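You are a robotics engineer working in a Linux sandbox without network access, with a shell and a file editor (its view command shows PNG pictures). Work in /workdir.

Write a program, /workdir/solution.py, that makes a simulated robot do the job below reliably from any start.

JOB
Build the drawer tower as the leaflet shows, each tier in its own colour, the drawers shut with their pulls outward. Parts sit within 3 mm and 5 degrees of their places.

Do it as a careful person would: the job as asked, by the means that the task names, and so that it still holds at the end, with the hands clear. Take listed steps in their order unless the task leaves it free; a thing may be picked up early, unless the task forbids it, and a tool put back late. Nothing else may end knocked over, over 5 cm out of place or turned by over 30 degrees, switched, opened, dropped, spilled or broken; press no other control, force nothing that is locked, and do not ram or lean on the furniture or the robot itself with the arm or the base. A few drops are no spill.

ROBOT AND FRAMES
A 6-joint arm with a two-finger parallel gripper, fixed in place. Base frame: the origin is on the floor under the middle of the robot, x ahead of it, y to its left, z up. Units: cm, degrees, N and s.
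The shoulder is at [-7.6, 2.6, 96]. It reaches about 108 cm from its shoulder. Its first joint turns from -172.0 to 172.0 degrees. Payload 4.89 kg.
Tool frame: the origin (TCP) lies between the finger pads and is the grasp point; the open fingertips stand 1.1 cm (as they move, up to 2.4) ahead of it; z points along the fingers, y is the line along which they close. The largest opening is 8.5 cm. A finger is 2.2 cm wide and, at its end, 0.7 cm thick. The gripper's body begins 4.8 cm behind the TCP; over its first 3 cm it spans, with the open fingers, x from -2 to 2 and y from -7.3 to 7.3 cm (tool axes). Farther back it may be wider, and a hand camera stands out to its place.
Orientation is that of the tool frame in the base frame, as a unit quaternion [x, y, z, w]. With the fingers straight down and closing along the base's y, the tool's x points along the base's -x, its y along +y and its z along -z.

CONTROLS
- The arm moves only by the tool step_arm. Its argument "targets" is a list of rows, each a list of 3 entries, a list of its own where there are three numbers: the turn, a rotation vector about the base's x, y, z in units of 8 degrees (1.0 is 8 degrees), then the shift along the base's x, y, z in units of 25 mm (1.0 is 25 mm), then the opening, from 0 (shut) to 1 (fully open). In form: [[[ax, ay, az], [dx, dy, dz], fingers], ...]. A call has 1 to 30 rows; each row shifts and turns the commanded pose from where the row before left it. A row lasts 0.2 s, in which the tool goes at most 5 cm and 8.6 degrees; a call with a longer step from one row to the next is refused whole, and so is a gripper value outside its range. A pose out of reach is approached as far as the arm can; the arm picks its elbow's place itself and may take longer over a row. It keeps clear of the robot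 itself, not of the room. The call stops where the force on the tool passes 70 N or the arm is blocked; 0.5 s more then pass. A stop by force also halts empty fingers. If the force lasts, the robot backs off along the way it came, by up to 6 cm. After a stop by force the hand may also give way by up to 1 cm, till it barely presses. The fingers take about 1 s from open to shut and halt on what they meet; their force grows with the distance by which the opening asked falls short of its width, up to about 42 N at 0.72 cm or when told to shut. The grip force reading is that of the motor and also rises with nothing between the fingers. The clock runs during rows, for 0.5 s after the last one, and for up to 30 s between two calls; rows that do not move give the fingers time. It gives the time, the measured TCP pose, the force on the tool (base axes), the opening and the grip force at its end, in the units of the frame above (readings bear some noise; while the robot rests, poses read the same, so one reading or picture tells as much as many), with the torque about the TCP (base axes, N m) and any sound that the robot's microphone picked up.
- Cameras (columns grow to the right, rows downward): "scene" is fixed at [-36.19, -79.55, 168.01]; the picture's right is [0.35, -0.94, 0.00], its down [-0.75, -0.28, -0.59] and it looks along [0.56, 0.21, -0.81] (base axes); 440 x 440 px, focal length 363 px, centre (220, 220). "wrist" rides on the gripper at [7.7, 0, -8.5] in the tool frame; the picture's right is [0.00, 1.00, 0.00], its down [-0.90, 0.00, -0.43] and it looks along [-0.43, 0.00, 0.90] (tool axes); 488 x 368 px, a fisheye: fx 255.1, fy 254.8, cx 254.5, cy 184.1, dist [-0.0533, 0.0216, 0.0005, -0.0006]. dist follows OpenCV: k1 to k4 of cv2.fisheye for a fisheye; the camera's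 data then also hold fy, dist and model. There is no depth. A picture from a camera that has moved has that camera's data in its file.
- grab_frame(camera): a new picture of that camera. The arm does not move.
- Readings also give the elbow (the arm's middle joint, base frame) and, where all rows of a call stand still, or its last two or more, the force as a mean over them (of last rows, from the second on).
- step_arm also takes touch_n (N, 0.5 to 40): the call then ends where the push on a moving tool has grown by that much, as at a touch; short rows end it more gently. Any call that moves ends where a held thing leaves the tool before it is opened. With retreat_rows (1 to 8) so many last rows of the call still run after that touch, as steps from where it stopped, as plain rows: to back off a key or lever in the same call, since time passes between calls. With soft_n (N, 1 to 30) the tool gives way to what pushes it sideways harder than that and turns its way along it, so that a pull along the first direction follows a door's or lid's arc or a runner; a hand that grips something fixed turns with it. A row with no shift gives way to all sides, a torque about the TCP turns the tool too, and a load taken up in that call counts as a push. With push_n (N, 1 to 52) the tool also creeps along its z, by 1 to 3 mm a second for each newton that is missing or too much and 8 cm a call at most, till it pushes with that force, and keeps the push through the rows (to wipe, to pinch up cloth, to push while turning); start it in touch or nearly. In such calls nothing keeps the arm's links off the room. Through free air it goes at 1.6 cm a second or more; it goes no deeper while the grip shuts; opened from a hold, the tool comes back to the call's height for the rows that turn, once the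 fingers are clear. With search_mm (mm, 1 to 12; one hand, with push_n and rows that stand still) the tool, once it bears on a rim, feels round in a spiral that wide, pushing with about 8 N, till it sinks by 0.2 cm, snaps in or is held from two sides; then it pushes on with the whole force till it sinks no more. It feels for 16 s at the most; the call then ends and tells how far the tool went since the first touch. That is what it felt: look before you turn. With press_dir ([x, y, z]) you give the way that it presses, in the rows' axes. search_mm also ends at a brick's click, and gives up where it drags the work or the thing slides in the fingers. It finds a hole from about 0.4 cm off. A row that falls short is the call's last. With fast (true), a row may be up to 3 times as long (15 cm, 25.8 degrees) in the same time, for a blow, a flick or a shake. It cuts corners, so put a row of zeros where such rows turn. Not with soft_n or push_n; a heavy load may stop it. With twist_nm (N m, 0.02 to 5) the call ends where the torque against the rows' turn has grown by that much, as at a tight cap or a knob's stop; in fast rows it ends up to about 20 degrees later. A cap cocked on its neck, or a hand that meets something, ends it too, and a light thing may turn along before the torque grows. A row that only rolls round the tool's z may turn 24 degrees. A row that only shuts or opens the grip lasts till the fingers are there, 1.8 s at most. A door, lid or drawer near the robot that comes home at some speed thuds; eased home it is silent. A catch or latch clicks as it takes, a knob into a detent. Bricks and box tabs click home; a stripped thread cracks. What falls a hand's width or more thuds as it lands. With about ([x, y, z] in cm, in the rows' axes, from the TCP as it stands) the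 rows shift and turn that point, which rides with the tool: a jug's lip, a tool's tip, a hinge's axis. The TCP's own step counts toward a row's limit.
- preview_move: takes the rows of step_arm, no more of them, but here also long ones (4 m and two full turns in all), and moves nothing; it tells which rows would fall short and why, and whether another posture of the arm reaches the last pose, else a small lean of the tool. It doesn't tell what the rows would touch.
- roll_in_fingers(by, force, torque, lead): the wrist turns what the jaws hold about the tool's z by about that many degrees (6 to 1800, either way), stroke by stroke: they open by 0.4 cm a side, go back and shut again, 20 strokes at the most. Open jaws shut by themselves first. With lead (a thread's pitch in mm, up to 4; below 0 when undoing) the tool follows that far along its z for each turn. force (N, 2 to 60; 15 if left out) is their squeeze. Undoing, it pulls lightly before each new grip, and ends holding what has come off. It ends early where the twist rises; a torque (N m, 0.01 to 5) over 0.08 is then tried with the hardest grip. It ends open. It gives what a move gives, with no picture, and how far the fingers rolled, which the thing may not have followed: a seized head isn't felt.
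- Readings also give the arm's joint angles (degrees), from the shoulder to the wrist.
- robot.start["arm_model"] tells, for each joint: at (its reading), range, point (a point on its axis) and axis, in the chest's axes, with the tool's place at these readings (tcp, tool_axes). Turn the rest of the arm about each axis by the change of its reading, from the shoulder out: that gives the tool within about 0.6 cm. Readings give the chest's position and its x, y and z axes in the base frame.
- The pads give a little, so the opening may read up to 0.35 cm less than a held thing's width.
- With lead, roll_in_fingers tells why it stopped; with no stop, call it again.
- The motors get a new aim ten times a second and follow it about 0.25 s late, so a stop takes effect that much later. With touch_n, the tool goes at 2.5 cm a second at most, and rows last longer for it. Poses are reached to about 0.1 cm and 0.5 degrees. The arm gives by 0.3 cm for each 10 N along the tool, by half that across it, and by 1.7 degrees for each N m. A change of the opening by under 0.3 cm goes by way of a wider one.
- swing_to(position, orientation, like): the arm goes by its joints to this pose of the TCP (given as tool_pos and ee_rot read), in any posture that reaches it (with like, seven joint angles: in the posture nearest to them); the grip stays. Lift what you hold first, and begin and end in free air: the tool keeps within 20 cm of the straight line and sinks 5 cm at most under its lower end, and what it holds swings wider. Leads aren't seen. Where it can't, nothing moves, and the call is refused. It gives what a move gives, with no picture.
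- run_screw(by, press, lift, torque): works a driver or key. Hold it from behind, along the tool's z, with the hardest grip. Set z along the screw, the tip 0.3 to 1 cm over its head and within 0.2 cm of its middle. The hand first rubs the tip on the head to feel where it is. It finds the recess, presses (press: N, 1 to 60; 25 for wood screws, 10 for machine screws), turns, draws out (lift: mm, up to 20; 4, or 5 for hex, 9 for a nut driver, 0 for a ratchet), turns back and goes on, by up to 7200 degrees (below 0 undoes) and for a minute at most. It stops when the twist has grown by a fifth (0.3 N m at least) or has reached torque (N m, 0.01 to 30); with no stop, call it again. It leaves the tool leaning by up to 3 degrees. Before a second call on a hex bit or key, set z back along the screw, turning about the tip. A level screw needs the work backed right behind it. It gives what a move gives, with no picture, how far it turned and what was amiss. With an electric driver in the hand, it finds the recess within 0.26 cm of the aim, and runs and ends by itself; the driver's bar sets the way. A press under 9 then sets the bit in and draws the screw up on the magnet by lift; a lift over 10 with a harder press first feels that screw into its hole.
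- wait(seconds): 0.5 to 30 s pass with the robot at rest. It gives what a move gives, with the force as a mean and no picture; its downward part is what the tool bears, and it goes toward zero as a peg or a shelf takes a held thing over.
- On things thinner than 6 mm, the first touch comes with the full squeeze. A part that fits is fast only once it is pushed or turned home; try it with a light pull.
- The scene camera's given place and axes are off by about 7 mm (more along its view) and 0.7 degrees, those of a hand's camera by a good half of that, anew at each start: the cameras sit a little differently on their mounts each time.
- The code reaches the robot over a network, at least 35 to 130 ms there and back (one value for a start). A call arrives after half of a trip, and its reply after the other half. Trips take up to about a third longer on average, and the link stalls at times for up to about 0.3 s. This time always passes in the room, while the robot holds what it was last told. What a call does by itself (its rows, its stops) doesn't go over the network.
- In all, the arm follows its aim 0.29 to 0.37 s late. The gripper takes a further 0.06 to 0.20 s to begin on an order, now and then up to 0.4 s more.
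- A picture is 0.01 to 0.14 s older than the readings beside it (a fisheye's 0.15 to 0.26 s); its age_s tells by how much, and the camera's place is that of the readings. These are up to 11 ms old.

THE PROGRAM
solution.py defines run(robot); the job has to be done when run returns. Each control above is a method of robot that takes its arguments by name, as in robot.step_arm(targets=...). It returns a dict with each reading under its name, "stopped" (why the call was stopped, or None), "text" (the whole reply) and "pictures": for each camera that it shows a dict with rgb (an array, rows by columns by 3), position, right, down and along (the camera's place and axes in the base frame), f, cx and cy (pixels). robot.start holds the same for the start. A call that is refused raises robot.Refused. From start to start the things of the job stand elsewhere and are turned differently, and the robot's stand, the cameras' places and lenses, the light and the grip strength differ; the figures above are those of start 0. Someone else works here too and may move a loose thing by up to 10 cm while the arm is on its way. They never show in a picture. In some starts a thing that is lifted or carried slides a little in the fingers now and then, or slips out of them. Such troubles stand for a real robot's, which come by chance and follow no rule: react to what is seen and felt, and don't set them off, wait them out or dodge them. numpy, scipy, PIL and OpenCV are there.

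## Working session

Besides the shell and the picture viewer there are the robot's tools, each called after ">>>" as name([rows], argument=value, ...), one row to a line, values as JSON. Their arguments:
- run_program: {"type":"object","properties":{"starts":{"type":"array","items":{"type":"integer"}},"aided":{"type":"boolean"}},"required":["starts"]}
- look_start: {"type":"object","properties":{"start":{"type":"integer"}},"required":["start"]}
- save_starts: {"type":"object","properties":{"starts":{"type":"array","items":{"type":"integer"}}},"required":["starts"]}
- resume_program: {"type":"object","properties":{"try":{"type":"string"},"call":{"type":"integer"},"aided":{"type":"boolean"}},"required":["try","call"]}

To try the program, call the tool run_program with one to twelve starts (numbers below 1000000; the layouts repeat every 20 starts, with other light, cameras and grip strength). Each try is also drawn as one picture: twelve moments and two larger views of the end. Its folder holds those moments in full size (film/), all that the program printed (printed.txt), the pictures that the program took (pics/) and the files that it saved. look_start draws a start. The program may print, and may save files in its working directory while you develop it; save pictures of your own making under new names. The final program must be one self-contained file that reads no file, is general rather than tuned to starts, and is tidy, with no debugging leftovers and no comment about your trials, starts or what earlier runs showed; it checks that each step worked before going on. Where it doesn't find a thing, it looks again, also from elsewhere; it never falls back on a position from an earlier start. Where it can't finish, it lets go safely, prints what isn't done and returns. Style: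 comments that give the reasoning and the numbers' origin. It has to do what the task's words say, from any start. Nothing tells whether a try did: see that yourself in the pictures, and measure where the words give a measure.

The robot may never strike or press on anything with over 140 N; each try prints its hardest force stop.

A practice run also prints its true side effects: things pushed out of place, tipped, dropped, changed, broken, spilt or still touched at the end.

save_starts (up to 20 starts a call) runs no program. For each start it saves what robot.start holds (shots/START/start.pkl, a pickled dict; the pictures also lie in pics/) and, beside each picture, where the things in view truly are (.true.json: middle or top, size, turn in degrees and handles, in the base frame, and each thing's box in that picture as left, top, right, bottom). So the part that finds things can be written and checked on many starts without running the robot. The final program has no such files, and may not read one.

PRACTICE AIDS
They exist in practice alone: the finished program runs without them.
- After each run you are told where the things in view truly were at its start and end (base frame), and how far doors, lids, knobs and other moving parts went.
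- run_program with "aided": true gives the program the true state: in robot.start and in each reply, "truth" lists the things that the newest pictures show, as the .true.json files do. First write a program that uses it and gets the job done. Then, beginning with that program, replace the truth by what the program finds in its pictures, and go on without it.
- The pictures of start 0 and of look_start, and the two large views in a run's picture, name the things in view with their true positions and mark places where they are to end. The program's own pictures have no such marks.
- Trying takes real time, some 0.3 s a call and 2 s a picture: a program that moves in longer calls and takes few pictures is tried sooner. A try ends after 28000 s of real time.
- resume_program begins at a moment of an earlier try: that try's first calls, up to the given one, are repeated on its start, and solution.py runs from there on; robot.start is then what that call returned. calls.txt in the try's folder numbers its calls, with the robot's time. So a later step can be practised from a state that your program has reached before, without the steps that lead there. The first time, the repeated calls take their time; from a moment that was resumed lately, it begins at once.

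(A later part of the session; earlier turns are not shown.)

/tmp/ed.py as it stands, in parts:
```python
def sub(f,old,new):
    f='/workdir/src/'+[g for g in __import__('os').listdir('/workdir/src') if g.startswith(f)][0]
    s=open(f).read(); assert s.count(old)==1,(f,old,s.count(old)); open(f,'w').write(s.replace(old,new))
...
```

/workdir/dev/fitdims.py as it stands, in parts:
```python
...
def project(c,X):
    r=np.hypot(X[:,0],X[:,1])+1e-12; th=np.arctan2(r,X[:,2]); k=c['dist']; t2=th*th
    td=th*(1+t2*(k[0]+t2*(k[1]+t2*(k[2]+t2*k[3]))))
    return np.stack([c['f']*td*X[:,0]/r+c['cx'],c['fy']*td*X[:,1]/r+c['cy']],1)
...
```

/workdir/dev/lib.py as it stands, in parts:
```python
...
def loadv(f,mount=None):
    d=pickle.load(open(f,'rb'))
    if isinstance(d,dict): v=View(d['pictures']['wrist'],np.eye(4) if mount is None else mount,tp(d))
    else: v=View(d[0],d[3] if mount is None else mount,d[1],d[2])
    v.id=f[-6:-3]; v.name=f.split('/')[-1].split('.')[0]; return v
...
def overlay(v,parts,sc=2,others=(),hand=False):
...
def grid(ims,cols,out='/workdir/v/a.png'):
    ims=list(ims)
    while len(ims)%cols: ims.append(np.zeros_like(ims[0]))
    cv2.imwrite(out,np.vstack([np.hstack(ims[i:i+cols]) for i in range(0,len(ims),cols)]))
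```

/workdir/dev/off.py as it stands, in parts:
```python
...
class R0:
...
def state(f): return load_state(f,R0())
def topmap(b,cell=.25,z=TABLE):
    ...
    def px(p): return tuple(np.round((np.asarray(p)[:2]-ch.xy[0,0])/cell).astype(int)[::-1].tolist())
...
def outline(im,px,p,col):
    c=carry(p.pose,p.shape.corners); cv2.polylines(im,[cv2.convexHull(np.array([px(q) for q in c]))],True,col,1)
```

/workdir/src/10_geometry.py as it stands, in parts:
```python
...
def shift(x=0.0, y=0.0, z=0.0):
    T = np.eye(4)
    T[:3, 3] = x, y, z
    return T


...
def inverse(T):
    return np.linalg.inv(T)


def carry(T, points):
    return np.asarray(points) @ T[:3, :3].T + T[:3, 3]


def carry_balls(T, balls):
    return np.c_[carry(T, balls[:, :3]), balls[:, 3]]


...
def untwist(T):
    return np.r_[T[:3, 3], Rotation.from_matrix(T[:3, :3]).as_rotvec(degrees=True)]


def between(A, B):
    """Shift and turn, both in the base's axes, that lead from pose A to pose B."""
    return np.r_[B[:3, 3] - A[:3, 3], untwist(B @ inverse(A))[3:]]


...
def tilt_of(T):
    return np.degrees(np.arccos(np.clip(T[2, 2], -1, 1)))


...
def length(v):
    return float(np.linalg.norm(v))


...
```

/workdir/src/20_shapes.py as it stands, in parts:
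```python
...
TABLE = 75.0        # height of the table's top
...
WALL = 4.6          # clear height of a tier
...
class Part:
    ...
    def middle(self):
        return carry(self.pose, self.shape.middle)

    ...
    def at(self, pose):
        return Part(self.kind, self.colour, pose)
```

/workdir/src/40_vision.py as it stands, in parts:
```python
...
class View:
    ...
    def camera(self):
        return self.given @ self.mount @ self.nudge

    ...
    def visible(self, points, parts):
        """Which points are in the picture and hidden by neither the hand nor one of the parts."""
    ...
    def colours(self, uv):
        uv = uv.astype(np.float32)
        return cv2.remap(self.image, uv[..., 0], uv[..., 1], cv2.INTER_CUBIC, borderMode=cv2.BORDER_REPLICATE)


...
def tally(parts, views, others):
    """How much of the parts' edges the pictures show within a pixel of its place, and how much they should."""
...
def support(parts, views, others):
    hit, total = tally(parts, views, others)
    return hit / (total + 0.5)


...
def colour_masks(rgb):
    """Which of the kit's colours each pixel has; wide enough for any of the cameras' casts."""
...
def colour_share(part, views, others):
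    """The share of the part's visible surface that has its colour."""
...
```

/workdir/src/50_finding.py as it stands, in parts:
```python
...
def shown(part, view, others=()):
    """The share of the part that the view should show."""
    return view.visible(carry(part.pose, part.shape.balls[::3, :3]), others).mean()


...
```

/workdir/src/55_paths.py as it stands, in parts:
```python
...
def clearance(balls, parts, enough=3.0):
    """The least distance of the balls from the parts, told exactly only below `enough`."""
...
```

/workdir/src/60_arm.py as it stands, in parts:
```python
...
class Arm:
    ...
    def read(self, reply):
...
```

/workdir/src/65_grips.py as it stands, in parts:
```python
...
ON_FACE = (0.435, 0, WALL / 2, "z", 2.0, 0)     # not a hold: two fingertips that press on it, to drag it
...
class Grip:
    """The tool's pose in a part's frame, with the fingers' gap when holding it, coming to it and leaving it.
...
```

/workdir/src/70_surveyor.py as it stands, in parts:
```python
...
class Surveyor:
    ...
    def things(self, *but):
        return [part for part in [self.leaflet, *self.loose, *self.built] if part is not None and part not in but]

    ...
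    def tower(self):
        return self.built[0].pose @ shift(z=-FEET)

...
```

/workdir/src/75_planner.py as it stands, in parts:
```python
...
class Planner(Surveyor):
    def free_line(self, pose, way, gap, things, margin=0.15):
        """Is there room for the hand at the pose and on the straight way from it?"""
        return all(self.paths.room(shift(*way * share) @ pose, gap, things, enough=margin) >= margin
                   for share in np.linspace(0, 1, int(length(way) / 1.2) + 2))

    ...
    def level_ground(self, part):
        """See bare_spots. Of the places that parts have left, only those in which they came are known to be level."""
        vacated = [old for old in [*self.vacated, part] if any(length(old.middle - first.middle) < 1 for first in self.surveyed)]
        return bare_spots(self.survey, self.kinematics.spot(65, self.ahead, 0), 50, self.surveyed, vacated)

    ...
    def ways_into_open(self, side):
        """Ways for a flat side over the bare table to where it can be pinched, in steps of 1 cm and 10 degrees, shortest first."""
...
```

```bash
cd /workdir && cat src/40_vision.py
```

```text
# ---------------------------------------------------------------------------
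# Measuring: the models' edges are fitted to the edges in the hand camera's pictures.
# ---------------------------------------------------------------------------

class View:
    """One picture. `mount` is shared by all views of a camera: its error on its mount."""

    PALM_ROWS = 45      # the palm takes up so many of the hand camera's lowest rows

    def __init__(self, picture, mount, tool=None, gap=WIDEST):
        self.lens, self.tool, self.mount = picture, tool, mount
        self.given = shift(*picture["position"])
        self.given[:3, :3] = Rotation.from_matrix(
            np.column_stack([picture["right"], picture["down"], picture["along"]])).as_matrix()
        rgb = picture["rgb"].astype(np.float32)
        self.image = cv2.GaussianBlur(rgb * (0.8 / np.percentile(rgb.max(2), 90)), (0, 0), 0.6)
        self.hand = np.vstack([finger_boxes(gap), PALM - [0, 0, 0.8]]) + [[[-0.12], [0.12]]]    # the palm's rim is cut back
        self.nudge = np.eye(4)      # this picture's own small error of pose

    @property
    def camera(self):
        return self.given @ self.mount @ self.nudge

    def imagined_from(self, tool):
        """The same camera with the tool elsewhere, to tell what it would see."""
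        view = copy.copy(self)
        view.tool, view.given = tool, tool @ inverse(self.tool) @ self.given
        return view

    def pixels(self, local):
        """Pinhole or fisheye projection of points in the camera's frame."""
        lens = self.lens
        if "dist" not in lens:
            return local[:, :2] / local[:, 2:].clip(1e-6) * lens["f"] + [lens["cx"], lens["cy"]]
        off = np.hypot(local[:, 0], local[:, 1]) + 1e-9
        angle = np.arctan2(off, local[:, 2])
        scale = angle * np.polyval([*lens["dist"][::-1], 1], angle ** 2) / off
        return local[:, :2] * scale[:, None] * [lens["f"], lens["fy"]] + [lens["cx"], lens["cy"]]

    def uncovered(self):
        """1 for the pixels that the hand leaves free."""
        free = np.ones(self.image.shape[:2], np.float32)
        if self.tool is not None:
            for low, high in self.hand:
                corners = carry(inverse(self.given) @ self.tool, list(itertools.product(*zip(low, high))))
                if corners[:, 2].min() > 1:
                    cv2.fillConvexPoly(free, cv2.convexHull(self.pixels(corners).astype(np.int32)), 0)
            free[-self.PALM_ROWS:] = 0      # too near for its corners to give its outline
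        return cv2.erode(free, np.ones((15, 15)))

    def project(self, points):
        """Pixels of base-frame points, and which lie in the picture, clear of its black rim."""
        local = carry(inverse(self.camera), points)
        uv = self.pixels(local)
        inside = ((uv > 5) & (uv < np.array(self.image.shape[1::-1]) - 6)).all(1)
        return uv, inside & (local[:, 2] > 0.6 * np.linalg.norm(local, axis=1))

    def visible(self, points, parts):
        """Which points are in the picture and hidden by neither the hand nor one of the parts."""
        seen, eye = self.project(points)[1], self.camera[:3, 3]
        solids = [] if self.tool is None else [(self.tool, self.hand)]
        if seen.any():
            middle = points[seen].mean(0)
            spread, ray = np.linalg.norm(points[seen] - middle, axis=1).max(), middle - eye
            for part in parts:
                share = np.clip((part.middle - eye) @ ray / (ray @ ray), 0, 1)
                if length(eye + share * ray - part.middle) < spread + part.shape.radius:
                    solids.append((part.pose, part.shape.boxes))
        for pose, boxes in solids:
            back = inverse(pose)
            seen[seen] = ~ray_blocked(carry(back, eye), carry(back, points[seen]), boxes)
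        return seen

    def colours(self, uv):
        uv = uv.astype(np.float32)
        return cv2.remap(self.image, uv[..., 0], uv[..., 1], cv2.INTER_CUBIC, borderMode=cv2.BORDER_REPLICATE)


class Edges:
    """The edge points of some parts that one view should show."""

    CLEAR = 0.07    # a change of colour per pixel from which on an edge counts in full

    def __init__(self, view, parts, others):
        self.view, self.parts, self.picked = view, parts, []
        for part in parts:
            shape = part.shape
            # Farther than 20 cm, every second point will do.
            every = 1 if length(part.middle - view.camera[:3, 3]) < 20 else 2
            index = np.arange(0, len(shape.points), every)
            points = carry(part.pose, shape.probes[index])
            keep = view.visible(points, [*parts, *others])
            if part.kind == "divider":      # the holder hides its lower half
                keep &= points[:, 2] > TABLE + 2.6
            self.picked.append(index[keep])
        self.count = sum(map(len, self.picked))
        if self.count:
            self.place()
            self._weigh()

    def gather(self, value):
        return np.concatenate([value(part)[index] for part, index in zip(self.parts, self.picked)])

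    def place(self):
        """Where the points fall now, and how many pixels they move across their edge per cm."""
        self.points = self.gather(lambda p: carry(p.pose, p.shape.points))
        along = self.gather(lambda p: p.shape.along @ p.pose[:3, :3].T)
        camera = self.view.camera
        local = carry(inverse(camera), self.points)
        self.uv = self.view.pixels(local)
        slope = np.stack([self.view.pixels(local + 1e-3 * camera[a, :3]) - self.uv for a in range(3)], 2) * 1e3
        tangent = np.einsum("nij,nj->ni", slope, along)
        self.stretch = np.linalg.norm(tangent, axis=1) + 1e-9
        self.tangent = tangent / self.stretch[:, None]
        self.normal = self.tangent[:, ::-1] * [-1, 1]
        self.gain = np.einsum("ni,nij->nj", self.normal, slope)

    def _weigh(self):
        """Inner edges are faint, edges seen end-on say little, and close pairs blur into one."""
        self.weight = np.where(self.gather(lambda p: p.shape.outer), 1, 0.3)
        self.weight *= np.minimum(1, self.stretch / np.linalg.norm(self.gain, axis=1).clip(1e-6) * 1.3)
        line = self.gather(lambda p: p.shape.line + 1e5 * self.parts.index(p))
        a, b = cKDTree(self.uv).query_pairs(4.5, output_type="ndarray").T
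        close = ((line[a] != line[b]) & (np.abs((self.tangent[a] * self.tangent[b]).sum(1)) > 0.85)
                 & (np.abs(((self.uv[a] - self.uv[b]) * self.normal[a]).sum(1)) < 2.4))
        self.crowded = np.isin(np.arange(self.count), np.r_[a[close], b[close]])
        self.best = self.weight * np.where(self.crowded, 0.15, 1) / 0.4 ** 2     # a good point is within 0.4 px

    def jacobian(self, frame):
        """Pixels across the edge per cm and degree of a twist in `frame`."""
        R = frame[:3, :3]
        return np.c_[self.gain @ R, np.radians(np.cross(self.points - frame[:3, 3], self.gain) @ R)]

    def profiles(self, reach):
        """The change of colour across each edge point, every half pixel up to `reach` pixels away."""
        steps = np.arange(-2 * reach - 1, 2 * reach + 2) / 2
        lines = self.uv[:, None] + self.normal[:, None] * steps[:, None]
        colour = sum(self.view.colours(lines + side * self.tangent[:, None]) for side in (-1.2, 0, 1.2)) / 3
        return np.linalg.norm(colour[:, 2:] - colour[:, :-2], axis=2)

    def match(self, reach):
        """For each point: the way to the likeliest edge in the picture, and how clear that is (0 to 1)."""
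        change = self.profiles(reach + 1)
        steps = np.arange(1, change.shape[1] - 1) / 2 - reach - 1
        inner = change[:, 1:-1]
        score = ((inner >= change[:, :-2]) & (inner > change[:, 2:])) * np.sqrt(inner) * np.exp(-(steps / reach) ** 2 * 1.4)
        best, rows = score.argmax(1), np.arange(self.count)
        before, peak, after = (change[rows, best + i] for i in range(3))
        way = steps[best] + 0.25 * (before - after) / np.minimum(before - 2 * peak + after, -1e-9)
        return way, np.minimum(1, peak / self.CLEAR) * (score.max(1) > 0)

    def residuals(self, reach):
        """Ways to the edges with their least-squares weights."""
        way, clear = self.match(reach)
        robust = np.clip(1 - (way / (0.8 * reach)) ** 2, 0, 1) ** 2
        return way, self.best * clear ** 2 * robust


def edges_of(parts, views, others):
    return [edges for edges in (Edges(view, parts, others) for view in views) if edges.count >= 8]


def move(parts, frame, six):
    """Move the parts as one by a twist in `frame`; returns the frame moved along."""
    moved = frame @ twist(six)
    for part in parts:
        part.pose = moved @ inverse(frame) @ part.pose
    return moved


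def scan(parts, views, others, frame, spans):
    """Try all twists on a grid within `spans` and take the one that puts most points on edges.

    Thin walls have edges a few pixels apart, between which a plain fit would get caught.
    """
    found = edges_of(parts, views, others)
    if not found:
        return frame
    slopes = np.vstack([edges.jacobian(frame) for edges in found])
    reach = int(min(45, np.percentile(np.abs(slopes) @ spans, 80))) + 2
    change = np.vstack([edges.profiles(reach) for edges in found])
    weight = np.concatenate([edges.weight * np.where(edges.crowded, 0.5, 1) * edges.gather(lambda p: p.shape.rarity)
                             for edges in found])
    gain = change / (change + Edges.CLEAR) * weight[:, None]
    every = len(gain) // 500 + 1
    gain, slopes = np.pad(gain[::every], ((0, 0), (1, 1))), slopes[::every]
    # One step of the grid moves the points by about 1.2 px, or more if the grid would be too large.
    steps = spans * np.sqrt((slopes ** 2).mean(0)) / 1.2
    while np.prod(2 * np.ceil(steps) + 1) > 20000:
        steps *= 0.9
    grid = np.stack(np.meshgrid(*[np.linspace(-s, s, 2 * int(np.ceil(n)) + 1) for s, n in zip(spans, steps)]), -1)
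    grid = grid.reshape(-1, 6).astype(np.float32)
    scores = np.zeros(len(grid))
    for row, slope in zip(gain, slopes.astype(np.float32)):
        scores += row[np.clip((2 * (grid @ slope + reach) + 1.5).astype(int), 0, len(row) - 1)]
    scores *= 1 - 0.03 * (np.abs(grid) / np.maximum(spans, 1e-6)).max(1)    # in doubt, stay near
    return move(parts, frame, grid[scores.argmax()].astype(float))


def fit(parts, views, others, frame, sigmas, spans=None, reaches=(4, 3, 2, 2)):
    """Move the parts as one onto their edges. `sigmas` tell how far each twist in `frame` may be off."""
    prior, stiffness = frame, 1 / np.array(sigmas, float) ** 2
    if spans is not None:
        frame = scan(parts, views, others, frame, np.array(spans, float))
    found = edges_of(parts, views, others)
    for reach in reaches:
        # Points share their errors in runs along an edge, so they count a fifth each.
        normal, right = np.diag(stiffness), -stiffness * untwist(inverse(prior) @ frame)
        for edges in found:
            edges.place()
            slopes, (way, weight) = edges.jacobian(frame), edges.residuals(reach)
            normal += 0.2 * slopes.T @ (slopes * weight[:, None])
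            right += 0.2 * slopes.T @ (weight * way)
        frame = move(parts, frame, np.linalg.solve(normal, right))
    return np.sqrt(np.diag(np.linalg.inv(normal)))


def tally(parts, views, others):
    """How much of the parts' edges the pictures show within a pixel of its place, and how much they should."""
    hit = total = 0
    for edges in edges_of(parts, views, others):
        way, clear = edges.match(2)
        near = np.abs(way) < np.where(edges.crowded, 1.5, 1.0)
        weight = edges.weight * edges.gather(lambda p: p.shape.rarity)
        hit += (weight * near * np.clip(2.5 * clear - 0.35, 0, 1)).sum()
        total += weight.sum()
    return hit, total


def support(parts, views, others):
    hit, total = tally(parts, views, others)
    return hit / (total + 0.5)


def steady_fit(parts, views, others):
    """Copies of standing parts, fitted as one but held near their known place."""
    trials = [part.at(part.pose) for part in parts]
    fit(trials, views, others, parts[0].pose, (0.1, 0.1, 1e-3, 1e-3, 1e-3, 0.4), reaches=(3, 2, 2))
    return trials


def nudge_of(parts, views, others):
    """The motion by which standing parts have been pushed out of their known place.

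    A view that shows little of them can be fitted in many ways, so only a clearly better place counts.
    """
    frame, same, moved = parts[0].pose, steady_fit(parts, views, others), [part.at(part.pose) for part in parts]
    fit(moved, views, others, frame, (0.5, 0.5, 1e-3, 1e-3, 1e-3, 3), (0.8, 0.8, 0, 0, 0, 3))
    scores = support(same, views, others), support(moved, views, others)
    change = untwist(inverse(same[0].pose) @ moved[0].pose)
    clear = (np.abs(change) > (0.12, 0.12, 0.2, 1.2, 1.2, 1.2)).any() and scores[1] > scores[0] + 0.08
    log("  nudge", views[0].id, np.round(scores, 2), "MOVED", change[[0, 1, 5]]) if clear else None
    return moved[0].pose @ inverse(frame) if clear else np.eye(4)


def grip_frame(part, pads):
    """Axes at the pads' middle: y is the line along which they close, z the held part's axis that points up."""
    frame = pads.copy()
    frame[:3, 2] = max([*part.pose[:3, :3].T, *-part.pose[:3, :3].T], key=lambda axis: axis[2])
    frame[:3, 0] = np.cross(frame[:3, 1], frame[:3, 2])
    frame[:3, 1] = np.cross(frame[:3, 2], frame[:3, 0])
    frame[:3, :3] /= np.linalg.norm(frame[:3, :3], axis=0)
    return frame


def track_edgewise(part, view, frame):
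    """Fit a side or divider in the fingers, from the pose in which it was taken. True if it has moved.

    The camera sees it edge-on, so only its few short cross edges tell how it lies in its own plane.
    """
    shape, reach = part.shape, 50
    view.before = part.pose  # log
    fit([part], [view], [], frame, (1e-3, 0.08, 1e-3, 0.5, 1e-3, 0.4), (0, 0.17, 0, 0, 0, 0), (3, 2, 2))
    cross = np.abs(shape.along[:, 0]) > 0.5
    corners, first = np.unique(shape.probes[cross] * (0, 1, 1), axis=0, return_index=True)
    seen = ~ray_blocked(carry(inverse(part.pose), view.camera[:3, 3]), corners, shape.boxes)
    points = carry(part.pose, corners[seen])
    uv = view.project(points)[0]
    columns = uv[:, None] + np.arange(-2 * reach - 1, 2 * reach + 2)[:, None] * [0, 0.5]
    colour = np.mean([view.colours(columns + [across, 0]) for across in np.linspace(-1, 1, 7) * 8 * shape.high[0]], 0)
    change = np.linalg.norm(colour[:, 2:] - colour[:, :-2], axis=2)
    sharp = np.maximum(0, change - 0.8 * cv2.blur(change, (13, 1)))     # shadows change the colour slowly
    worth = sharp / (sharp + 0.012) * np.where(shape.outer[cross][first][seen], 1, 0.6)[:, None]
    if part.kind == "divider":      # it has three such edges at most, but nothing else has its colour
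        own = colour_masks(colour[:, 1:-1])[part.colour]
        for end, inward in ((uv[:, 1].argmin(), 1), (uv[:, 1].argmax(), -1)):
            worth[end] += 1.5 * (np.convolve(own[end], inward * np.sign(np.arange(8, -9, -1)) / 8, "same"))
    worth *= columns[:, 1:-1, 1] < len(view.image) - view.PALM_ROWS

    loose = 0.8 + 1.2 * abs(carry(inverse(frame), part.middle)[0])      # held off balance, it pivots more
    farthest = 2.2 if part.kind == "side" else 1.2                      # beyond that it would have left the fingers
    aside, down, pivot = (axis.ravel() for axis in np.meshgrid(
        np.arange(-36, 37) / 40, np.arange(-0.2, farthest, 0.05), np.arange(-18, 19) / 6 * loose))
    local = carry(inverse(frame), points)
    flat = (local[:, 0] + 1j * local[:, 2]) * np.exp(-1j * np.radians(pivot))[:, None] + (aside - 1j * down)[:, None]
    moved = np.dstack([flat.real, np.broadcast_to(local[:, 1], flat.shape), flat.imag])
    ways = view.project(carry(frame, moved.reshape(-1, 3)))[0][:, 1].reshape(flat.shape) - uv[:, 1]
    scores = worth[np.arange(len(uv)), np.round(2 * (ways + reach)).astype(int).clip(0, 4 * reach)].sum(1)
    # The edges are rounded, so a part that has not moved may seem 1.5 mm too high and a little turned.
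    steady = (down < 0.06) & (np.abs(pivot) < 0.7) & (np.abs(aside) < 0.3)
    # It seldom moves along its length, so that has to be borne out by two more edges.
    scores += 0.3 * steady - 0.15 * (np.minimum(10, (aside / 0.07) ** 2) + (pivot / loose) ** 2 + np.abs(down))
    best = scores.argmax()
    log("  edgewise", view.id, part, len(uv), round(scores[best], 1), np.array([aside[best], down[best], pivot[best]]), "" if steady[best] else "MOVED", untwist(inverse(view.before) @ part.pose)[[0, 4, 5]])
    six = np.array([aside[best], 0, -down[best], 0, pivot[best], 0])
    move([part], frame, six * (1, 0, 0, 0, 0, 0) if steady[best] else six)
    return not steady[best]


def track_held(part, view, others, frame, usual):
    """Fit any other part in the fingers, from the pose in which it was last seen and had the `usual` support.

    It can only slide down, pivot if it is held off balance and, if it is a plate that has slid, droop.
    """
    lever = carry(inverse(frame), part.middle)
    swing, droop = 2.5 * lever[0], -5 * np.sign(lever[1]) * (part.kind in ("base", "deck"))
    steady = part.at(part.pose)
    fit([steady], [view], others, frame, (0.04, 0.05, 0.03, 0.4, 0.2, 0.3), reaches=(3, 2, 2))
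    trials = [(support([steady], [view], others) + 0.05, steady)]
    slides = (0.2, 0.8, 1.4, 2.0) if trials[0][0] < usual else ()
    for slide, pivot in itertools.product(slides, (0, 1, 2) if abs(swing) > 2 else (0,)):
        there = frame @ shift(z=-slide) @ turn(droop * (slide > 1), pivot * swing)
        trial = part.at(there @ inverse(frame) @ part.pose)
        loose = 0.6 + abs(droop) * (slide > 1), 1 + abs(swing) / 2
        fit([trial], [view], others, there, (0.04 + abs(swing) / 80, 0.06 + loose[0] / 30, 0.4, *loose, 0.5),
            (abs(swing) / 80, 0, 0.35, loose[0] - 0.6, loose[1], 0))
        trials.append((support([trial], [view], others), trial))
    best = max(trials, key=lambda pair: pair[0])
    log("  held", view.id, part, round(usual, 2), round(trials[0][0] - .05, 2), round(best[0], 2), "" if best is trials[0] else "MOVED", untwist(inverse(frame) @ best[1].pose @ inverse(part.pose) @ frame))
    part.pose = best[1].pose


def colour_masks(rgb):
    """Which of the kit's colours each pixel has; wide enough for any of the cameras' casts."""
    r, g, b = np.moveaxis(np.asarray(rgb, np.float32) + 0.02, -1, 0)
    most, least = np.maximum(np.maximum(r, g), b), np.minimum(np.minimum(r, g), b)
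    return {"pink": (r > 1.3 * g) & (b > 1.05 * g) & (r > b),
            "blue": (b > 1.4 * r) & (g > 1.1 * r) & (b > g),
            "yellow": (g > 1.6 * b) & (r > 0.95 * g) & (r < 1.45 * g),
            "white": (most < 1.35 * least) & (most > 0.2),
            "bright": (most < 1.35 * least) * np.clip((most - 0.45) / 0.15, 0, 1)}


def colour_share(part, views, others):
    """The share of the part's visible surface that has its colour."""
    spots, hits = carry(part.pose, part.shape.spots), [False]
    if part.kind == "divider":
        spots = spots[spots[:, 2] > TABLE + 2.6]
    for view in views:
        seen = spots[view.visible(spots, [part, *others])]
        if len(seen):
            hits += list(colour_masks(view.colours(view.project(seen)[0][None]))[part.colour][0])
    return np.mean(hits)


def resting_frame(part):
    """Level axes at the part's middle, with y along the part's own."""
    along = part.pose[:3, 1 if abs(part.pose[2, 1]) < 0.7 else 2]
    return shift(*part.middle) @ turn(z=np.degrees(np.arctan2(-along[0], along[1])))


def align(view, parts):
    """Search for the camera's error in this one view, so that no edge is taken for its neighbour."""
    trials = [part.at(part.pose) for part in parts]
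    fit(trials, [view], [], shift(*np.mean([part.middle for part in parts], 0)),
        (1, 1, 0.5, 0.2, 0.2, 0.6), (1.3, 1.3, 0.6, 0, 0, 0), (3, 2, 2))
    view.nudge = inverse(view.given @ view.mount) @ parts[0].pose @ inverse(trials[0].pose) @ view.camera


def calibrate(parts, views, reaches, height_sigma):
    """Fit the camera's mounting error together with the resting parts' places, over many views."""
    mount, size = views[0].mount, 6 + 6 * (len(parts) + len(views))
    # The mount is off by some 4 mm and 0.4 degrees, a reading by 0.3 mm and 0.06 degrees.
    stiffness = 1 / np.r_[[0.5] * 3, [0.6] * 3, [5, 5, height_sigma, 1e-3, 1e-3, 20] * len(parts),
                          ([0.03] * 3 + [0.06] * 3) * len(views)] ** 2
    for reach in reaches:
        now = np.r_[untwist(mount), np.zeros(6 * len(parts)), *[untwist(view.nudge) for view in views]]
        normal, right = np.diag(stiffness), -stiffness * now
        for i, part in enumerate(parts):
            for edges in edges_of([part], views, [p for p in parts if p is not part]):
                way, weight = edges.residuals(reach)
                if weight.sum() < 0.2 * edges.best.sum():       # the part was moved before or since this view
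                    continue
                of_camera = -edges.jacobian(edges.view.camera)
                slopes = np.c_[of_camera, edges.jacobian(resting_frame(part)), of_camera]
                index = (6 * np.array([0, 1 + i, 1 + len(parts) + views.index(edges.view)])[:, None] + range(6)).ravel()
                normal[np.ix_(index, index)] += 0.2 * slopes.T @ (slopes * weight[:, None])
                right[index] += 0.2 * slopes.T @ (weight * way)
        step = np.linalg.solve(normal, right).reshape(size // 6, 6)
        mount[:] = mount @ twist(step[0])
        for part, six in zip(parts, step[1:]):
            move([part], resting_frame(part), six)
        for view, six in zip(views, step[1 + len(parts):]):
            view.nudge = view.nudge @ twist(six)
```

```bash
cd /workdir && cat dev/off.py dev/lib.py dev/hook.py dev/ed.py; ls runs/064_start1177/*.st | xargs -n1 basename | tr '\n' ' '; sed -n 224,232p runs/064_start1177/log.txt | cut -c1-100
```

```text
# offline access to saved states
exec(open('/workdir/dev/lib.py').read())
exec(open('/workdir/dev/hook.py').read().replace('Builder.look=_l',''))
def log(*a): print(*a)
class R0:
    start=None; Refused=Exception
def state(f): return load_state(f,R0())
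def topmap(b,cell=.25,z=TABLE):
    k=b.kinematics; mid=k.polar(b.leaflet.middle)[1]
    ch=Chart(b.survey,k.spot(70,mid,0),55,cell)
    size=ch.xy.shape[:2]; pts=np.c_[ch.xy.reshape(-1,2),np.full(np.prod(size),z)]
    tot=np.zeros(size+(3,)); W=np.zeros(size)
    for v,free in zip(ch.views,ch.free):
        uv,ins=v.project(pts); uv=uv.reshape(*size,2).astype(np.float32); seen=ins.reshape(size)*cv2.remap(free,uv,None,cv2.INTER_NEAREST)
        r=pts-v.camera[:3,3]; w=seen*(30*r[:,2]/(r**2).sum(1)).reshape(size)**8
        tot+=w[...,None]*v.colours(uv); W+=w
    im=(tot/(W[...,None]+1e-12)*255).clip(0,255).astype(np.uint8)[...,::-1].copy()
    def px(p): return tuple(np.round((np.asarray(p)[:2]-ch.xy[0,0])/cell).astype(int)[::-1].tolist())
    return im,px,ch
def outline(im,px,p,col):
    c=carry(p.pose,p.shape.corners); cv2.polylines(im,[cv2.convexHull(np.array([px(q) for q in c]))],True,col,1)
import os; os.environ['OMP_NUM_THREADS']='1'; os.environ['OPENBLAS_NUM_THREADS']='1'
import pickle,glob,json,time,sys
for _f in sorted(glob.glob('/workdir/src/*.py')): exec(compile(open(_f).read(),_f,'exec'))
np.set_printoptions(precision=2,suppress=True,linewidth=170)
def tp(r):
    T=shift(*r['tool_pos']); T[:3,:3]=Rotation.from_quat(r['ee_rot']).as_matrix(); return T
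def loadv(f,mount=None):
    d=pickle.load(open(f,'rb'))
    if isinstance(d,dict): v=View(d['pictures']['wrist'],np.eye(4) if mount is None else mount,tp(d))
    else: v=View(d[0],d[3] if mount is None else mount,d[1],d[2])
    v.id=f[-6:-3]; v.name=f.split('/')[-1].split('.')[0]; return v
def ray(v,u,w):
    c=v.lens; K=np.array([[c['f'],0,c['cx']],[0,c['fy'],c['cy']],[0,0,1]])
    x=cv2.fisheye.undistortPoints(np.array([[[u,w]]],float),K,np.array(c['dist']))[0,0]; r=v.camera[:3,:3]@[x[0],x[1],1]; return v.camera[:3,3],r/length(r)
def tri(rs):
    A=sum(np.eye(3)-np.outer(r,r) for o,r in rs); b=sum((np.eye(3)-np.outer(r,r))@o for o,r in rs); return np.linalg.solve(A,b)
def overlay(v,parts,sc=2,others=(),hand=False):
    im=cv2.resize(v.lens['rgb'][...,::-1],None,fx=sc,fy=sc,interpolation=cv2.INTER_CUBIC)
    for p in parts:
        e=Edges(v,[p],[q for q in [*parts,*others] if q is not p])
        if e.count:
            way,w=e.residuals(2)
            for u,ww in zip(e.uv,w/e.weight.clip(.01)): cv2.circle(im,tuple(np.round(((u+.5)*sc-.5)*16).astype(int)),12,(0,255,0) if ww>.5 else (0,200,255),-1,cv2.LINE_AA,4)
    if hand:
        for lo,hi in v.hand-[[[-.12],[.12]]]:
            uv,ok=v.project(carry(v.tool,np.array(list(itertools.product(*zip(lo,hi))))))
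            cv2.polylines(im,[cv2.convexHull((uv*sc).astype(np.int32))],True,(0,0,255),1)
    cv2.putText(im,getattr(v,'name',''),(3,14),0,.5,(0,255,255),1)
    return im
def grid(ims,cols,out='/workdir/v/a.png'):
    ims=list(ims)
    while len(ims)%cols: ims.append(np.zeros_like(ims[0]))
    cv2.imwrite(out,np.vstack([np.hstack(ims[i:i+cols]) for i in range(0,len(ims),cols)]))


import pickle, os, time as _time
np.set_printoptions(precision=2,suppress=True,linewidth=170)
_look=Builder.look; _n=[0]
def _l(self):
    v=_look(self); _n[0]+=1
    pickle.dump((v.lens,v.tool,self.arm.gap,self.arm.mount.copy(),[(p.kind,p.colour,p.pose) for p in self.things()+([self.held] if self.held else [])],self.robot.__dict__.get('truth'),self.held is not None and (self.grip.width,self.grip.tool)),open('v%03d.pk'%_n[0],'wb')); v.id=_n[0]
    return v
Builder.look=_l
class Counted:
    def __init__(s,r,n=0): s.r=r; s.n=n; s.start=r.start; s.Refused=r.Refused
    def __getattr__(s,k):
        f=getattr(s.r,k)
        def g(**a):
            s.n+=1; r=f(**a)
            if k=='grab_frame': s.truth=r.get('truth')
            return r
        return g
class _P(pickle.Pickler):
    def persistent_id(s,o):
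        if isinstance(o,Counted): return 'robot'
        if isinstance(o,Shape): return [k for k,v in SHAPES.items() if v is o][0]
        if isinstance(o,type) and o.__name__ in globals() and globals()[o.__name__] is o: return 'class '+o.__name__
        if isinstance(o,np.ndarray) and o.dtype==np.float32 and o.ndim==3: return 'image'
def save_state(b,name):
    _P(open(name,'wb')).dump((b,_n[0],b.robot.n))
def load_state(name,robot):
    r=Counted(robot)
    class U(pickle.Unpickler):
        def persistent_load(s,k):
            return r if k=='robot' else None if k=='image' else globals()[k[6:]] if k.startswith('class ') else SHAPES[k]
    b,_n[0],r.n=U(open(name,'rb')).load()
    for v in b.survey: v.image=View(v.lens,v.mount).image
    b.failed=[]
    b.__dict__.pop('views',None); b.__dict__.setdefault('sweeps',1); b.__dict__.setdefault('slid',False); b.__dict__.setdefault('grip',None); b.__dict__.setdefault('failed',[]); b.__dict__.setdefault('as_taken',b.in_hand)
    return b
def note(b,name): save_state(b,name)
RESUME=None
_run=run
def run(robot):
    global Builder
    if RESUME:
        b=load_state(RESUME,robot); real=Builder
        def once(r):
            global Builder
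            Builder=real
            if os.path.basename(RESUME)[0]=='t':
                try: b.recover()
                except Trouble as t: print('recover:',t); log('TROUBLE in recover',t)
            return b
        Builder=once; _run(b.robot)
    else: _run(Counted(robot))
def sub(f,old,new):
    f='/workdir/src/'+[g for g in __import__('os').listdir('/workdir/src') if g.startswith(f)][0]
    s=open(f).read(); assert s.count(old)==1,(f,old,s.count(old)); open(f,'w').write(s.replace(old,new))
def span(f,a,b,new):
    f='/workdir/src/'+[g for g in __import__('os').listdir('/workdir/src') if g.startswith(f)][0]
    s=open(f).read(); i=s.index(a); j=s.index(b,i) if b else len(s); open(f,'w').write(s[:i]+new+s[j:])
s00.st s01.st s02.st s03.st s04.st s05.st s06.st s07.st s08.st s09.st s10.st s11.st s12.st s13.st s14.st s15.st s16.st s17.st s18.st t000.st t080.st t081.st   track 96 white deck 0.88 [-0.01  0.01 -0.01]
  refit 99 blue top 0.94 41.3 [-0.08  0.11  0.5   0.    0.    0.12]
  refit 98 blue deck 0.95 68.5 [ 0.38 -0.07 -0.51 -0.   -0.    0.16]
  refit 99 white small drawer 0.94 18.3 [ 0.41  0.21  0.5  -0.    0.   -0.19]
  guess white side [ 21.85 -86.81  78.59] 0 0.59 12.7
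  guess white side [ 28.   -92.36  78.59] 0 0.67 7.9
  guess white side [ 28.9  -95.23  78.59] 0 0.45 0.2
  guess white side [ 28.25 -54.25  79.83] 90 0.56 2.0
around [ 45.3  -51.24  77.  ] 3 lacking []
```

```bash
cd /workdir && cat > dev/t70.py <<'E'
exec(open('/workdir/dev/off.py').read())
b=state('runs/064_start1177/s01.st')
ws=[p for p in b.loose if (p.kind,p.colour)==('side','white')][0]
cands=[ws.at(ws.pose@shift(s*3.6)) for s in(1,-1)]
p=min(cands,key=lambda p:length(p.middle[:2]-[21.85,-86.8]))
ims=[]
for i in (17,24,44,51):
    v=loadv('runs/064_start1177/v%03d.pk'%i)
    print(i,round(support([p],[v],b.things()),2),round(colour_share(p,[v],b.things()),2),round(shown(p,v,b.things()),2),tally([p],[v],b.things()))
    spots=carry(p.pose,p.shape.spots); seen=spots[v.visible(spots,[p,*b.things()])]
    c=v.colours(v.project(seen)[0][None])[0]; print(len(seen),np.percentile((c.max(1)+.02)/(c.min(1)+.02),[10,30,50,70,90]),np.median(c,0))
    ims.append(overlay(v,[p],1.3,b.things()))
grid(ims,2)
E
python dev/t70.py
```

```text
17 0.9 0.41 1.0 (np.float64(10.412401764584635), np.float64(11.094759395431208))
40 [1.13 1.15 1.39 1.44 1.47] [0.34 0.41 0.49]
24 0.89 0.43 0.55 (np.float64(12.254037520331096), np.float64(13.218272303211803))
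34 [1.08 1.18 1.53 1.66 1.71] [0.3  0.38 0.47]
44 0.89 0.44 1.0 (np.float64(10.343307290078176), np.float64(11.074817681712219))
40 [1.1  1.16 1.37 1.42 1.48] [0.36 0.42 0.5 ]
51 0.95 0.42 0.5 (np.float64(12.9274320501074), np.float64(13.080908217262003))
32 [1.11 1.2  1.5  1.73 1.91] [0.35 0.45 0.53]
```

View /workdir/v/a.png

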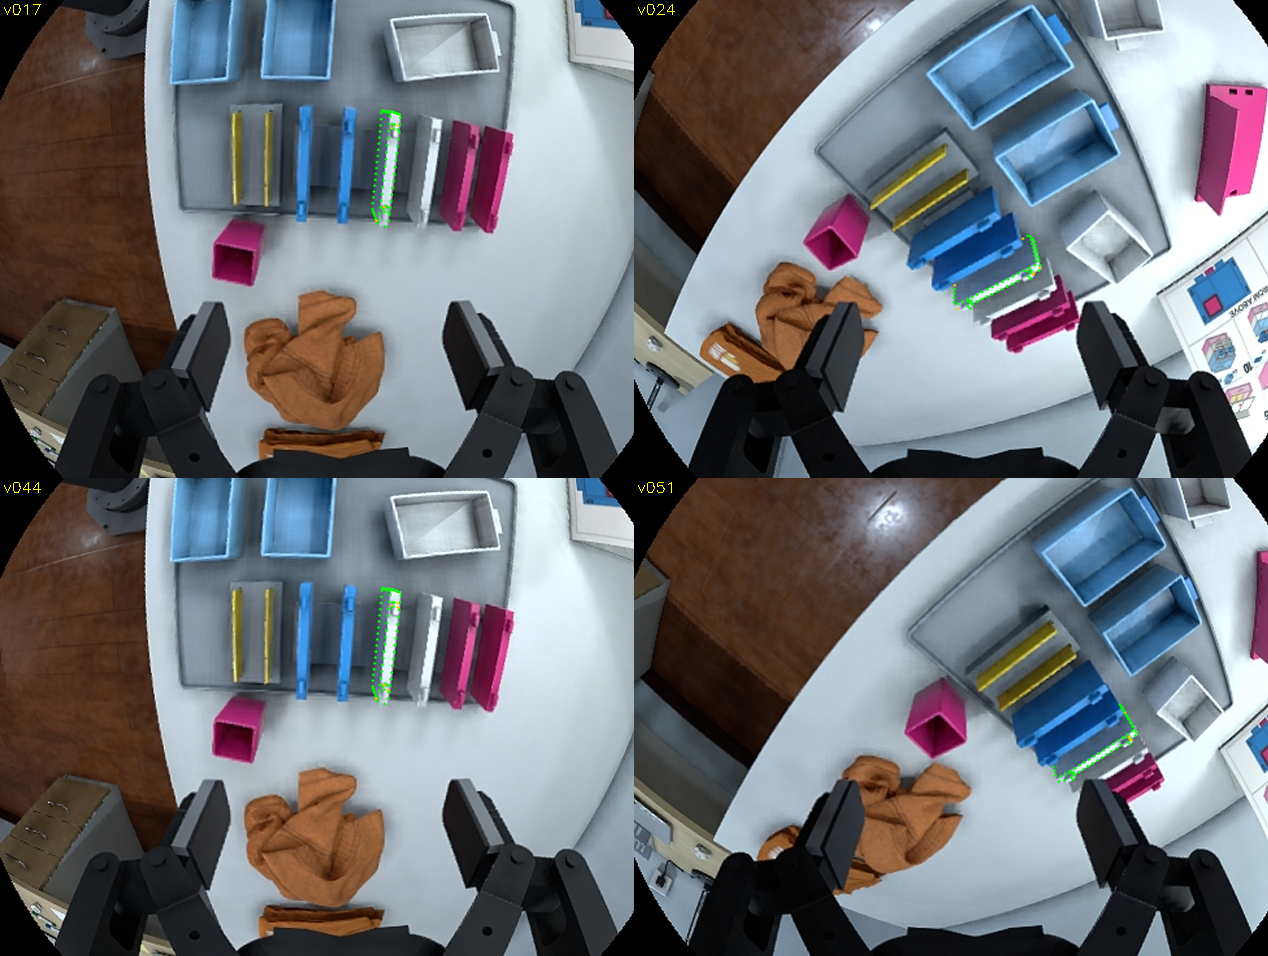

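```bash
cd /workdir && cat > dev/t71.py <<'E'
exec(open('/workdir/dev/off.py').read())
def share(part,views,others,top):
    spots=carry(part.pose,part.shape.spots[part.shape.spots[:,2]>(WALL-.1 if top else -9)]); hits=[False]
    for view in views:
        seen=spots[view.visible(spots,[part,*others])]
        if len(seen): hits+=list(colour_masks(view.colours(view.project(seen)[0][None]))[part.colour][0])
    return np.mean(hits)
R=collections.defaultdict(list)
for f in sorted(glob.glob('runs/06[34]_start*/s01.st')):
    b=state(f)
    for p in [p for p in b.loose if p.kind=='side']:
        for v in b.survey:
            if shown(p,v,b.things(p))>.6 and length(p.middle-v.camera[:3,3])<40:
                for c in('white','blue','pink'):
                    q=Part('side',c,p.pose)
                    R[p.colour,c].append([share(q,[v],b.things(p),t) for t in(0,1)])
for k,v in sorted(R.items()):
    v=np.array(v); pc=[0,1,5,50] if k[0]==k[1] else [100,99,95,50]
    print(k,len(v),'all',np.percentile(v[:,0],pc),'top',np.percentile(v[:,1],pc))
E
python dev/t71.py
```

```text
('blue', 'blue') 73 all [0.76 0.84 0.9  0.97] top [0.88 0.9  0.92 0.93]
('blue', 'pink') 73 all [0. 0. 0. 0.] top [0. 0. 0. 0.]
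('blue', 'white') 73 all [0.15 0.09 0.05 0.  ] top [0. 0. 0. 0.]
('pink', 'blue') 21 all [0. 0. 0. 0.] top [0. 0. 0. 0.]
('pink', 'pink') 21 all [0.93 0.93 0.93 0.97] top [0.88 0.88 0.89 0.93]
('pink', 'white') 21 all [0.07 0.07 0.05 0.  ] top [0. 0. 0. 0.]
('white', 'blue') 43 all [0.59 0.54 0.46 0.  ] top [0. 0. 0. 0.]
('white', 'pink') 43 all [0. 0. 0. 0.] top [0. 0. 0. 0.]
('white', 'white') 43 all [0.37 0.41 0.48 0.97] top [0.88 0.88 0.89 0.93]
```

```bash
cd /workdir && python - <<'E'
exec(open('dev/ed.py').read())
sub('40','''        spots = spots[spots[:, 2] > TABLE + 2.6]
    for view in views:''','''        spots = spots[spots[:, 2] > TABLE + 2.6]
    if part.kind == "side" and part.upright:    # in the rack, its faces take on the neighbours' colours
        spots = spots[part.shape.spots[:, 2] > WALL - 0.1]
    for view in views:''')
E
cat > dev/t72.py <<'E'
exec(open('/workdir/dev/off.py').read())
ims=[]
for f in ['1158/t021','1159/t021','1164/t021','1162/t011','1163/t071','1160/t011']:
    fs=glob.glob('runs/063_start%s.st'%f) or sorted(glob.glob('runs/063_start%s/t*.st'%f[:4]))[1:2]
    b=state(fs[0]); im,px,ch=topmap(b)
    side=[p for p in b.loose if p.kind=='side' and not p.upright]
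    d=b.level_ground(side[0] if side else b.loose[0])
    bare=d(ch.xy)>0; im[~bare]=im[~bare]*.55
    for p in b.loose: outline(im,px,p,(0,255,0))
    for p in b.built: outline(im,px,p,(255,0,0))
    for p in side: outline(im,px,p,(0,0,255))
    x,y=px(b.tower[:3,3]); im=np.pad(im,((200,200),(200,200),(0,0)))[y+90:y+310,x+90:x+310]
    im=cv2.resize(im,None,fx=2,fy=2); cv2.putText(im,f,(3,14),0,.5,(0,255,255),1); ims.append(im)
    print(fs[0],[(p.middle,round(tilt_of(p.pose))) for p in side])
grid(ims,3)
E
python dev/t72.py
```

```text
runs/063_start1158/t021.st [(array([ 27.48, -59.31,  75.44]), 90)]
runs/063_start1159/t021.st [(array([ 31.11, -63.54,  75.44]), 90)]
runs/063_start1164/t021.st [(array([ 39.52, -35.35,  75.43]), 90)]
runs/063_start1162/t020.st []
runs/063_start1163/t060.st []
runs/063_start1160/t021.st []
```

View /workdir/v/a.png

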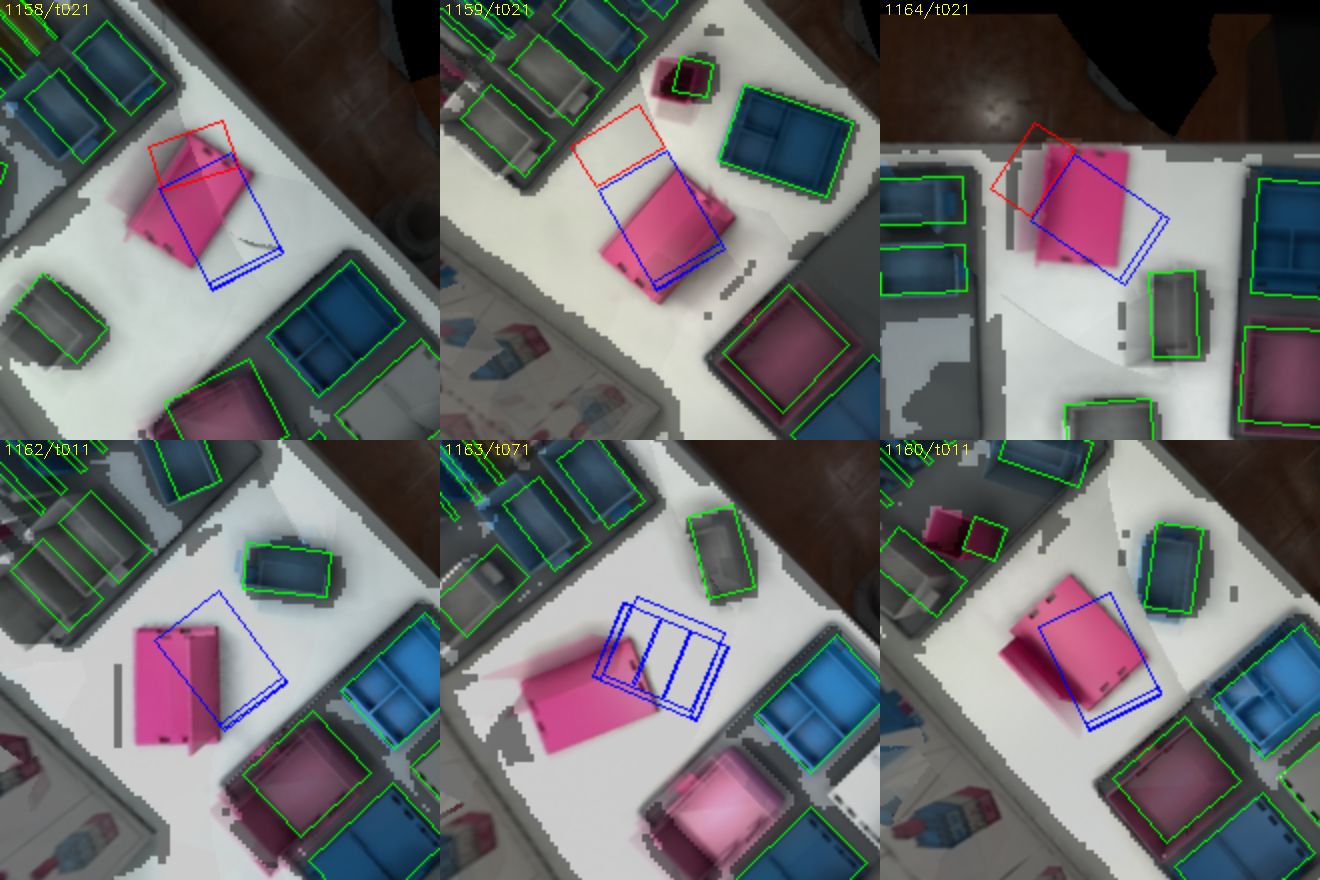

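```bash
cd /workdir && cat > dev/t73.py <<'E'
exec(open('/workdir/dev/off.py').read())
for f in ['1158/t021','1159/t021','1164/t021']:
    b=state('runs/063_start%s.st'%f)
    side=[p for p in b.loose if p.kind=='side' and not p.upright][0]
    presses=[Grip(ON_FACE,h,l) for l in (0,-20,20,-35) for h in (0,180,90,270)]
    ok=[b.free_line(side.pose@p.tool,np.array([0,0,3]),p.width,b.things(side),.3) for p in presses]
    print(f,untwist(inverse(b.tower)@side.pose),np.array(ok)*1)
    for d in(0,1,2,3):
        pose=shift(*d*b.tower[:3,0])@side.pose; balls=carry_balls(pose,side.shape.balls)
        print(d,round(clearance(balls,b.things(side),.6),2),end='; ')
    t=time.time(); ws=list(itertools.islice(b.ways_into_open(side),30)); print(len(ws),[len(w) for w in ws],time.time()-t)
    if ws: print([between(side.pose,p)[[0,1,5]] for p in ws[0]])
E
python dev/t73.py; sed -n 60,105p src/30_robot_model.py; grep -n "def balls_in" -A14 src/10_geometry.py
```

```text
1158/t021 [ 11.15  -1.02   0.47  -7.43 -89.78  -7.43] [1 1 0 0 1 1 0 0 1 1 0 0 1 1 0 0]
0 -0.7; 1 -0.7; 2 0.04; 3 0.6; 0 [] 1.1085739135742188
1159/t021 [   8.49   -0.05    0.46 -127.01   -0.6  -127.01] [1 1 1 1 1 1 1 1 1 1 1 1 1 1 1 1]
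0 0.6; 1 0.6; 2 0.6; 3 0.6; 0 [] 0.9427688121795654
1164/t021 [   8.23   -0.54    0.47 -126.74   -1.19 -126.74] [1 1 1 1 1 1 1 1 1 1 1 1 1 1 1 1]
0 0.3; 1 0.6; 2 0.6; 3 0.6; 0 [] 0.8590102195739746
        return length(d), np.degrees(np.arctan2(d[1], d[0]))

    def spot(self, radius, bearing, height):
        return np.r_[self.hub[:2] + radius * turn(z=bearing)[:2, 0], height]

    def joints(self, T):
        """The six joint angles for a tool pose, or None out of reach."""
        z = T[:3, 2]
        centre = T[:3, 3] - self.hand * z - self.hub
        radius = length(centre[:2])
        if radius < 28:     # the hand would come near the robot's own column
            return None
        q1 = np.arctan2(centre[1], centre[0]) - np.arcsin(self.offset / radius)
        ahead, side = np.array([np.cos(q1), np.sin(q1), 0]), np.array([-np.sin(q1), np.cos(q1), 0])
        link = np.cross(z, side)
        link /= max(length(link), 1e-9)
        end = centre - self.wrist * link
        r, h = end @ ahead, end[2]
        bend = (r * r + h * h - self.upper ** 2 - self.fore ** 2) / (2 * self.upper * self.fore)
        if abs(bend) > 1:
            return None
        q3 = np.arccos(bend)
        q2 = np.arctan2(r, h) - np.arctan2(self.fore * np.sin(q3), self.upper + self.fore * bend)
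        q4 = q2 + q3 - np.arctan2(-link[2], link @ ahead)
        q5 = np.arccos(np.clip(z @ side, -1, 1))
        q6 = np.arctan2(link @ T[:3, 1], -link @ T[:3, 0])
        q = np.degrees([q1, q2, q3, q4, q5, q6])
        return q if (q >= self.limits[:, 0]).all() and (q <= self.limits[:, 1]).all() else None

    def frames(self, q):
        """Elbow, forearm's end, wrist's middle and tool, as poses."""
        elbow = shift(*self.hub) @ turn(z=q[0]) @ turn(y=q[1]) @ shift(z=self.upper) @ turn(y=q[2])
        end = elbow @ shift(z=self.fore) @ turn(y=-q[3])
        centre = end @ shift(self.wrist, self.offset) @ turn(x=90 - q[4]) @ turn(y=180)
        return elbow, end, centre, centre @ turn(z=q[5]) @ shift(z=self.hand)

    def tool(self, q):
        return self.frames(q)[3]

    def link_balls(self, q):
        elbow, end, centre, _ = self.frames(q)
        path = [elbow[:3, 3], end[:3, 3], carry(end, [0, self.offset, 0]), centre[:3, 3]]
        points = np.vstack([np.linspace(a, b, n) for a, b, n in zip(path, path[1:], (10, 4, 3))])
        return np.c_[points, np.full(len(points), 6.0)]     # the joints' housings are 12 cm thick at most


105:def balls_in(boxes, largest):
106-    """Balls (x, y, z, radius) that line the boxes, for collision checks."""
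107-    out = []
108-    for low, high in boxes:
109-        radius = min(largest, (high - low).min() / 2)
110-        counts = np.ceil((high - low - 2 * radius) / (1.5 * largest) - 1e-6).astype(int) + 1
111-        index = np.indices(counts).reshape(3, -1).T
112-        index = index[((index == 0) | (index == counts - 1)).any(1)]
113-        centres = low + radius + index / np.maximum(counts - 1, 1) * (high - low - 2 * radius)
114-        out.append(np.c_[centres, np.full(len(centres), radius)])
115-    return np.vstack(out)
116-
117-
118-def mirrored(boxes, axis):
119-    """The boxes (x0, x1, y0, y1, z0, z1) and their mirror images along an axis."""
```

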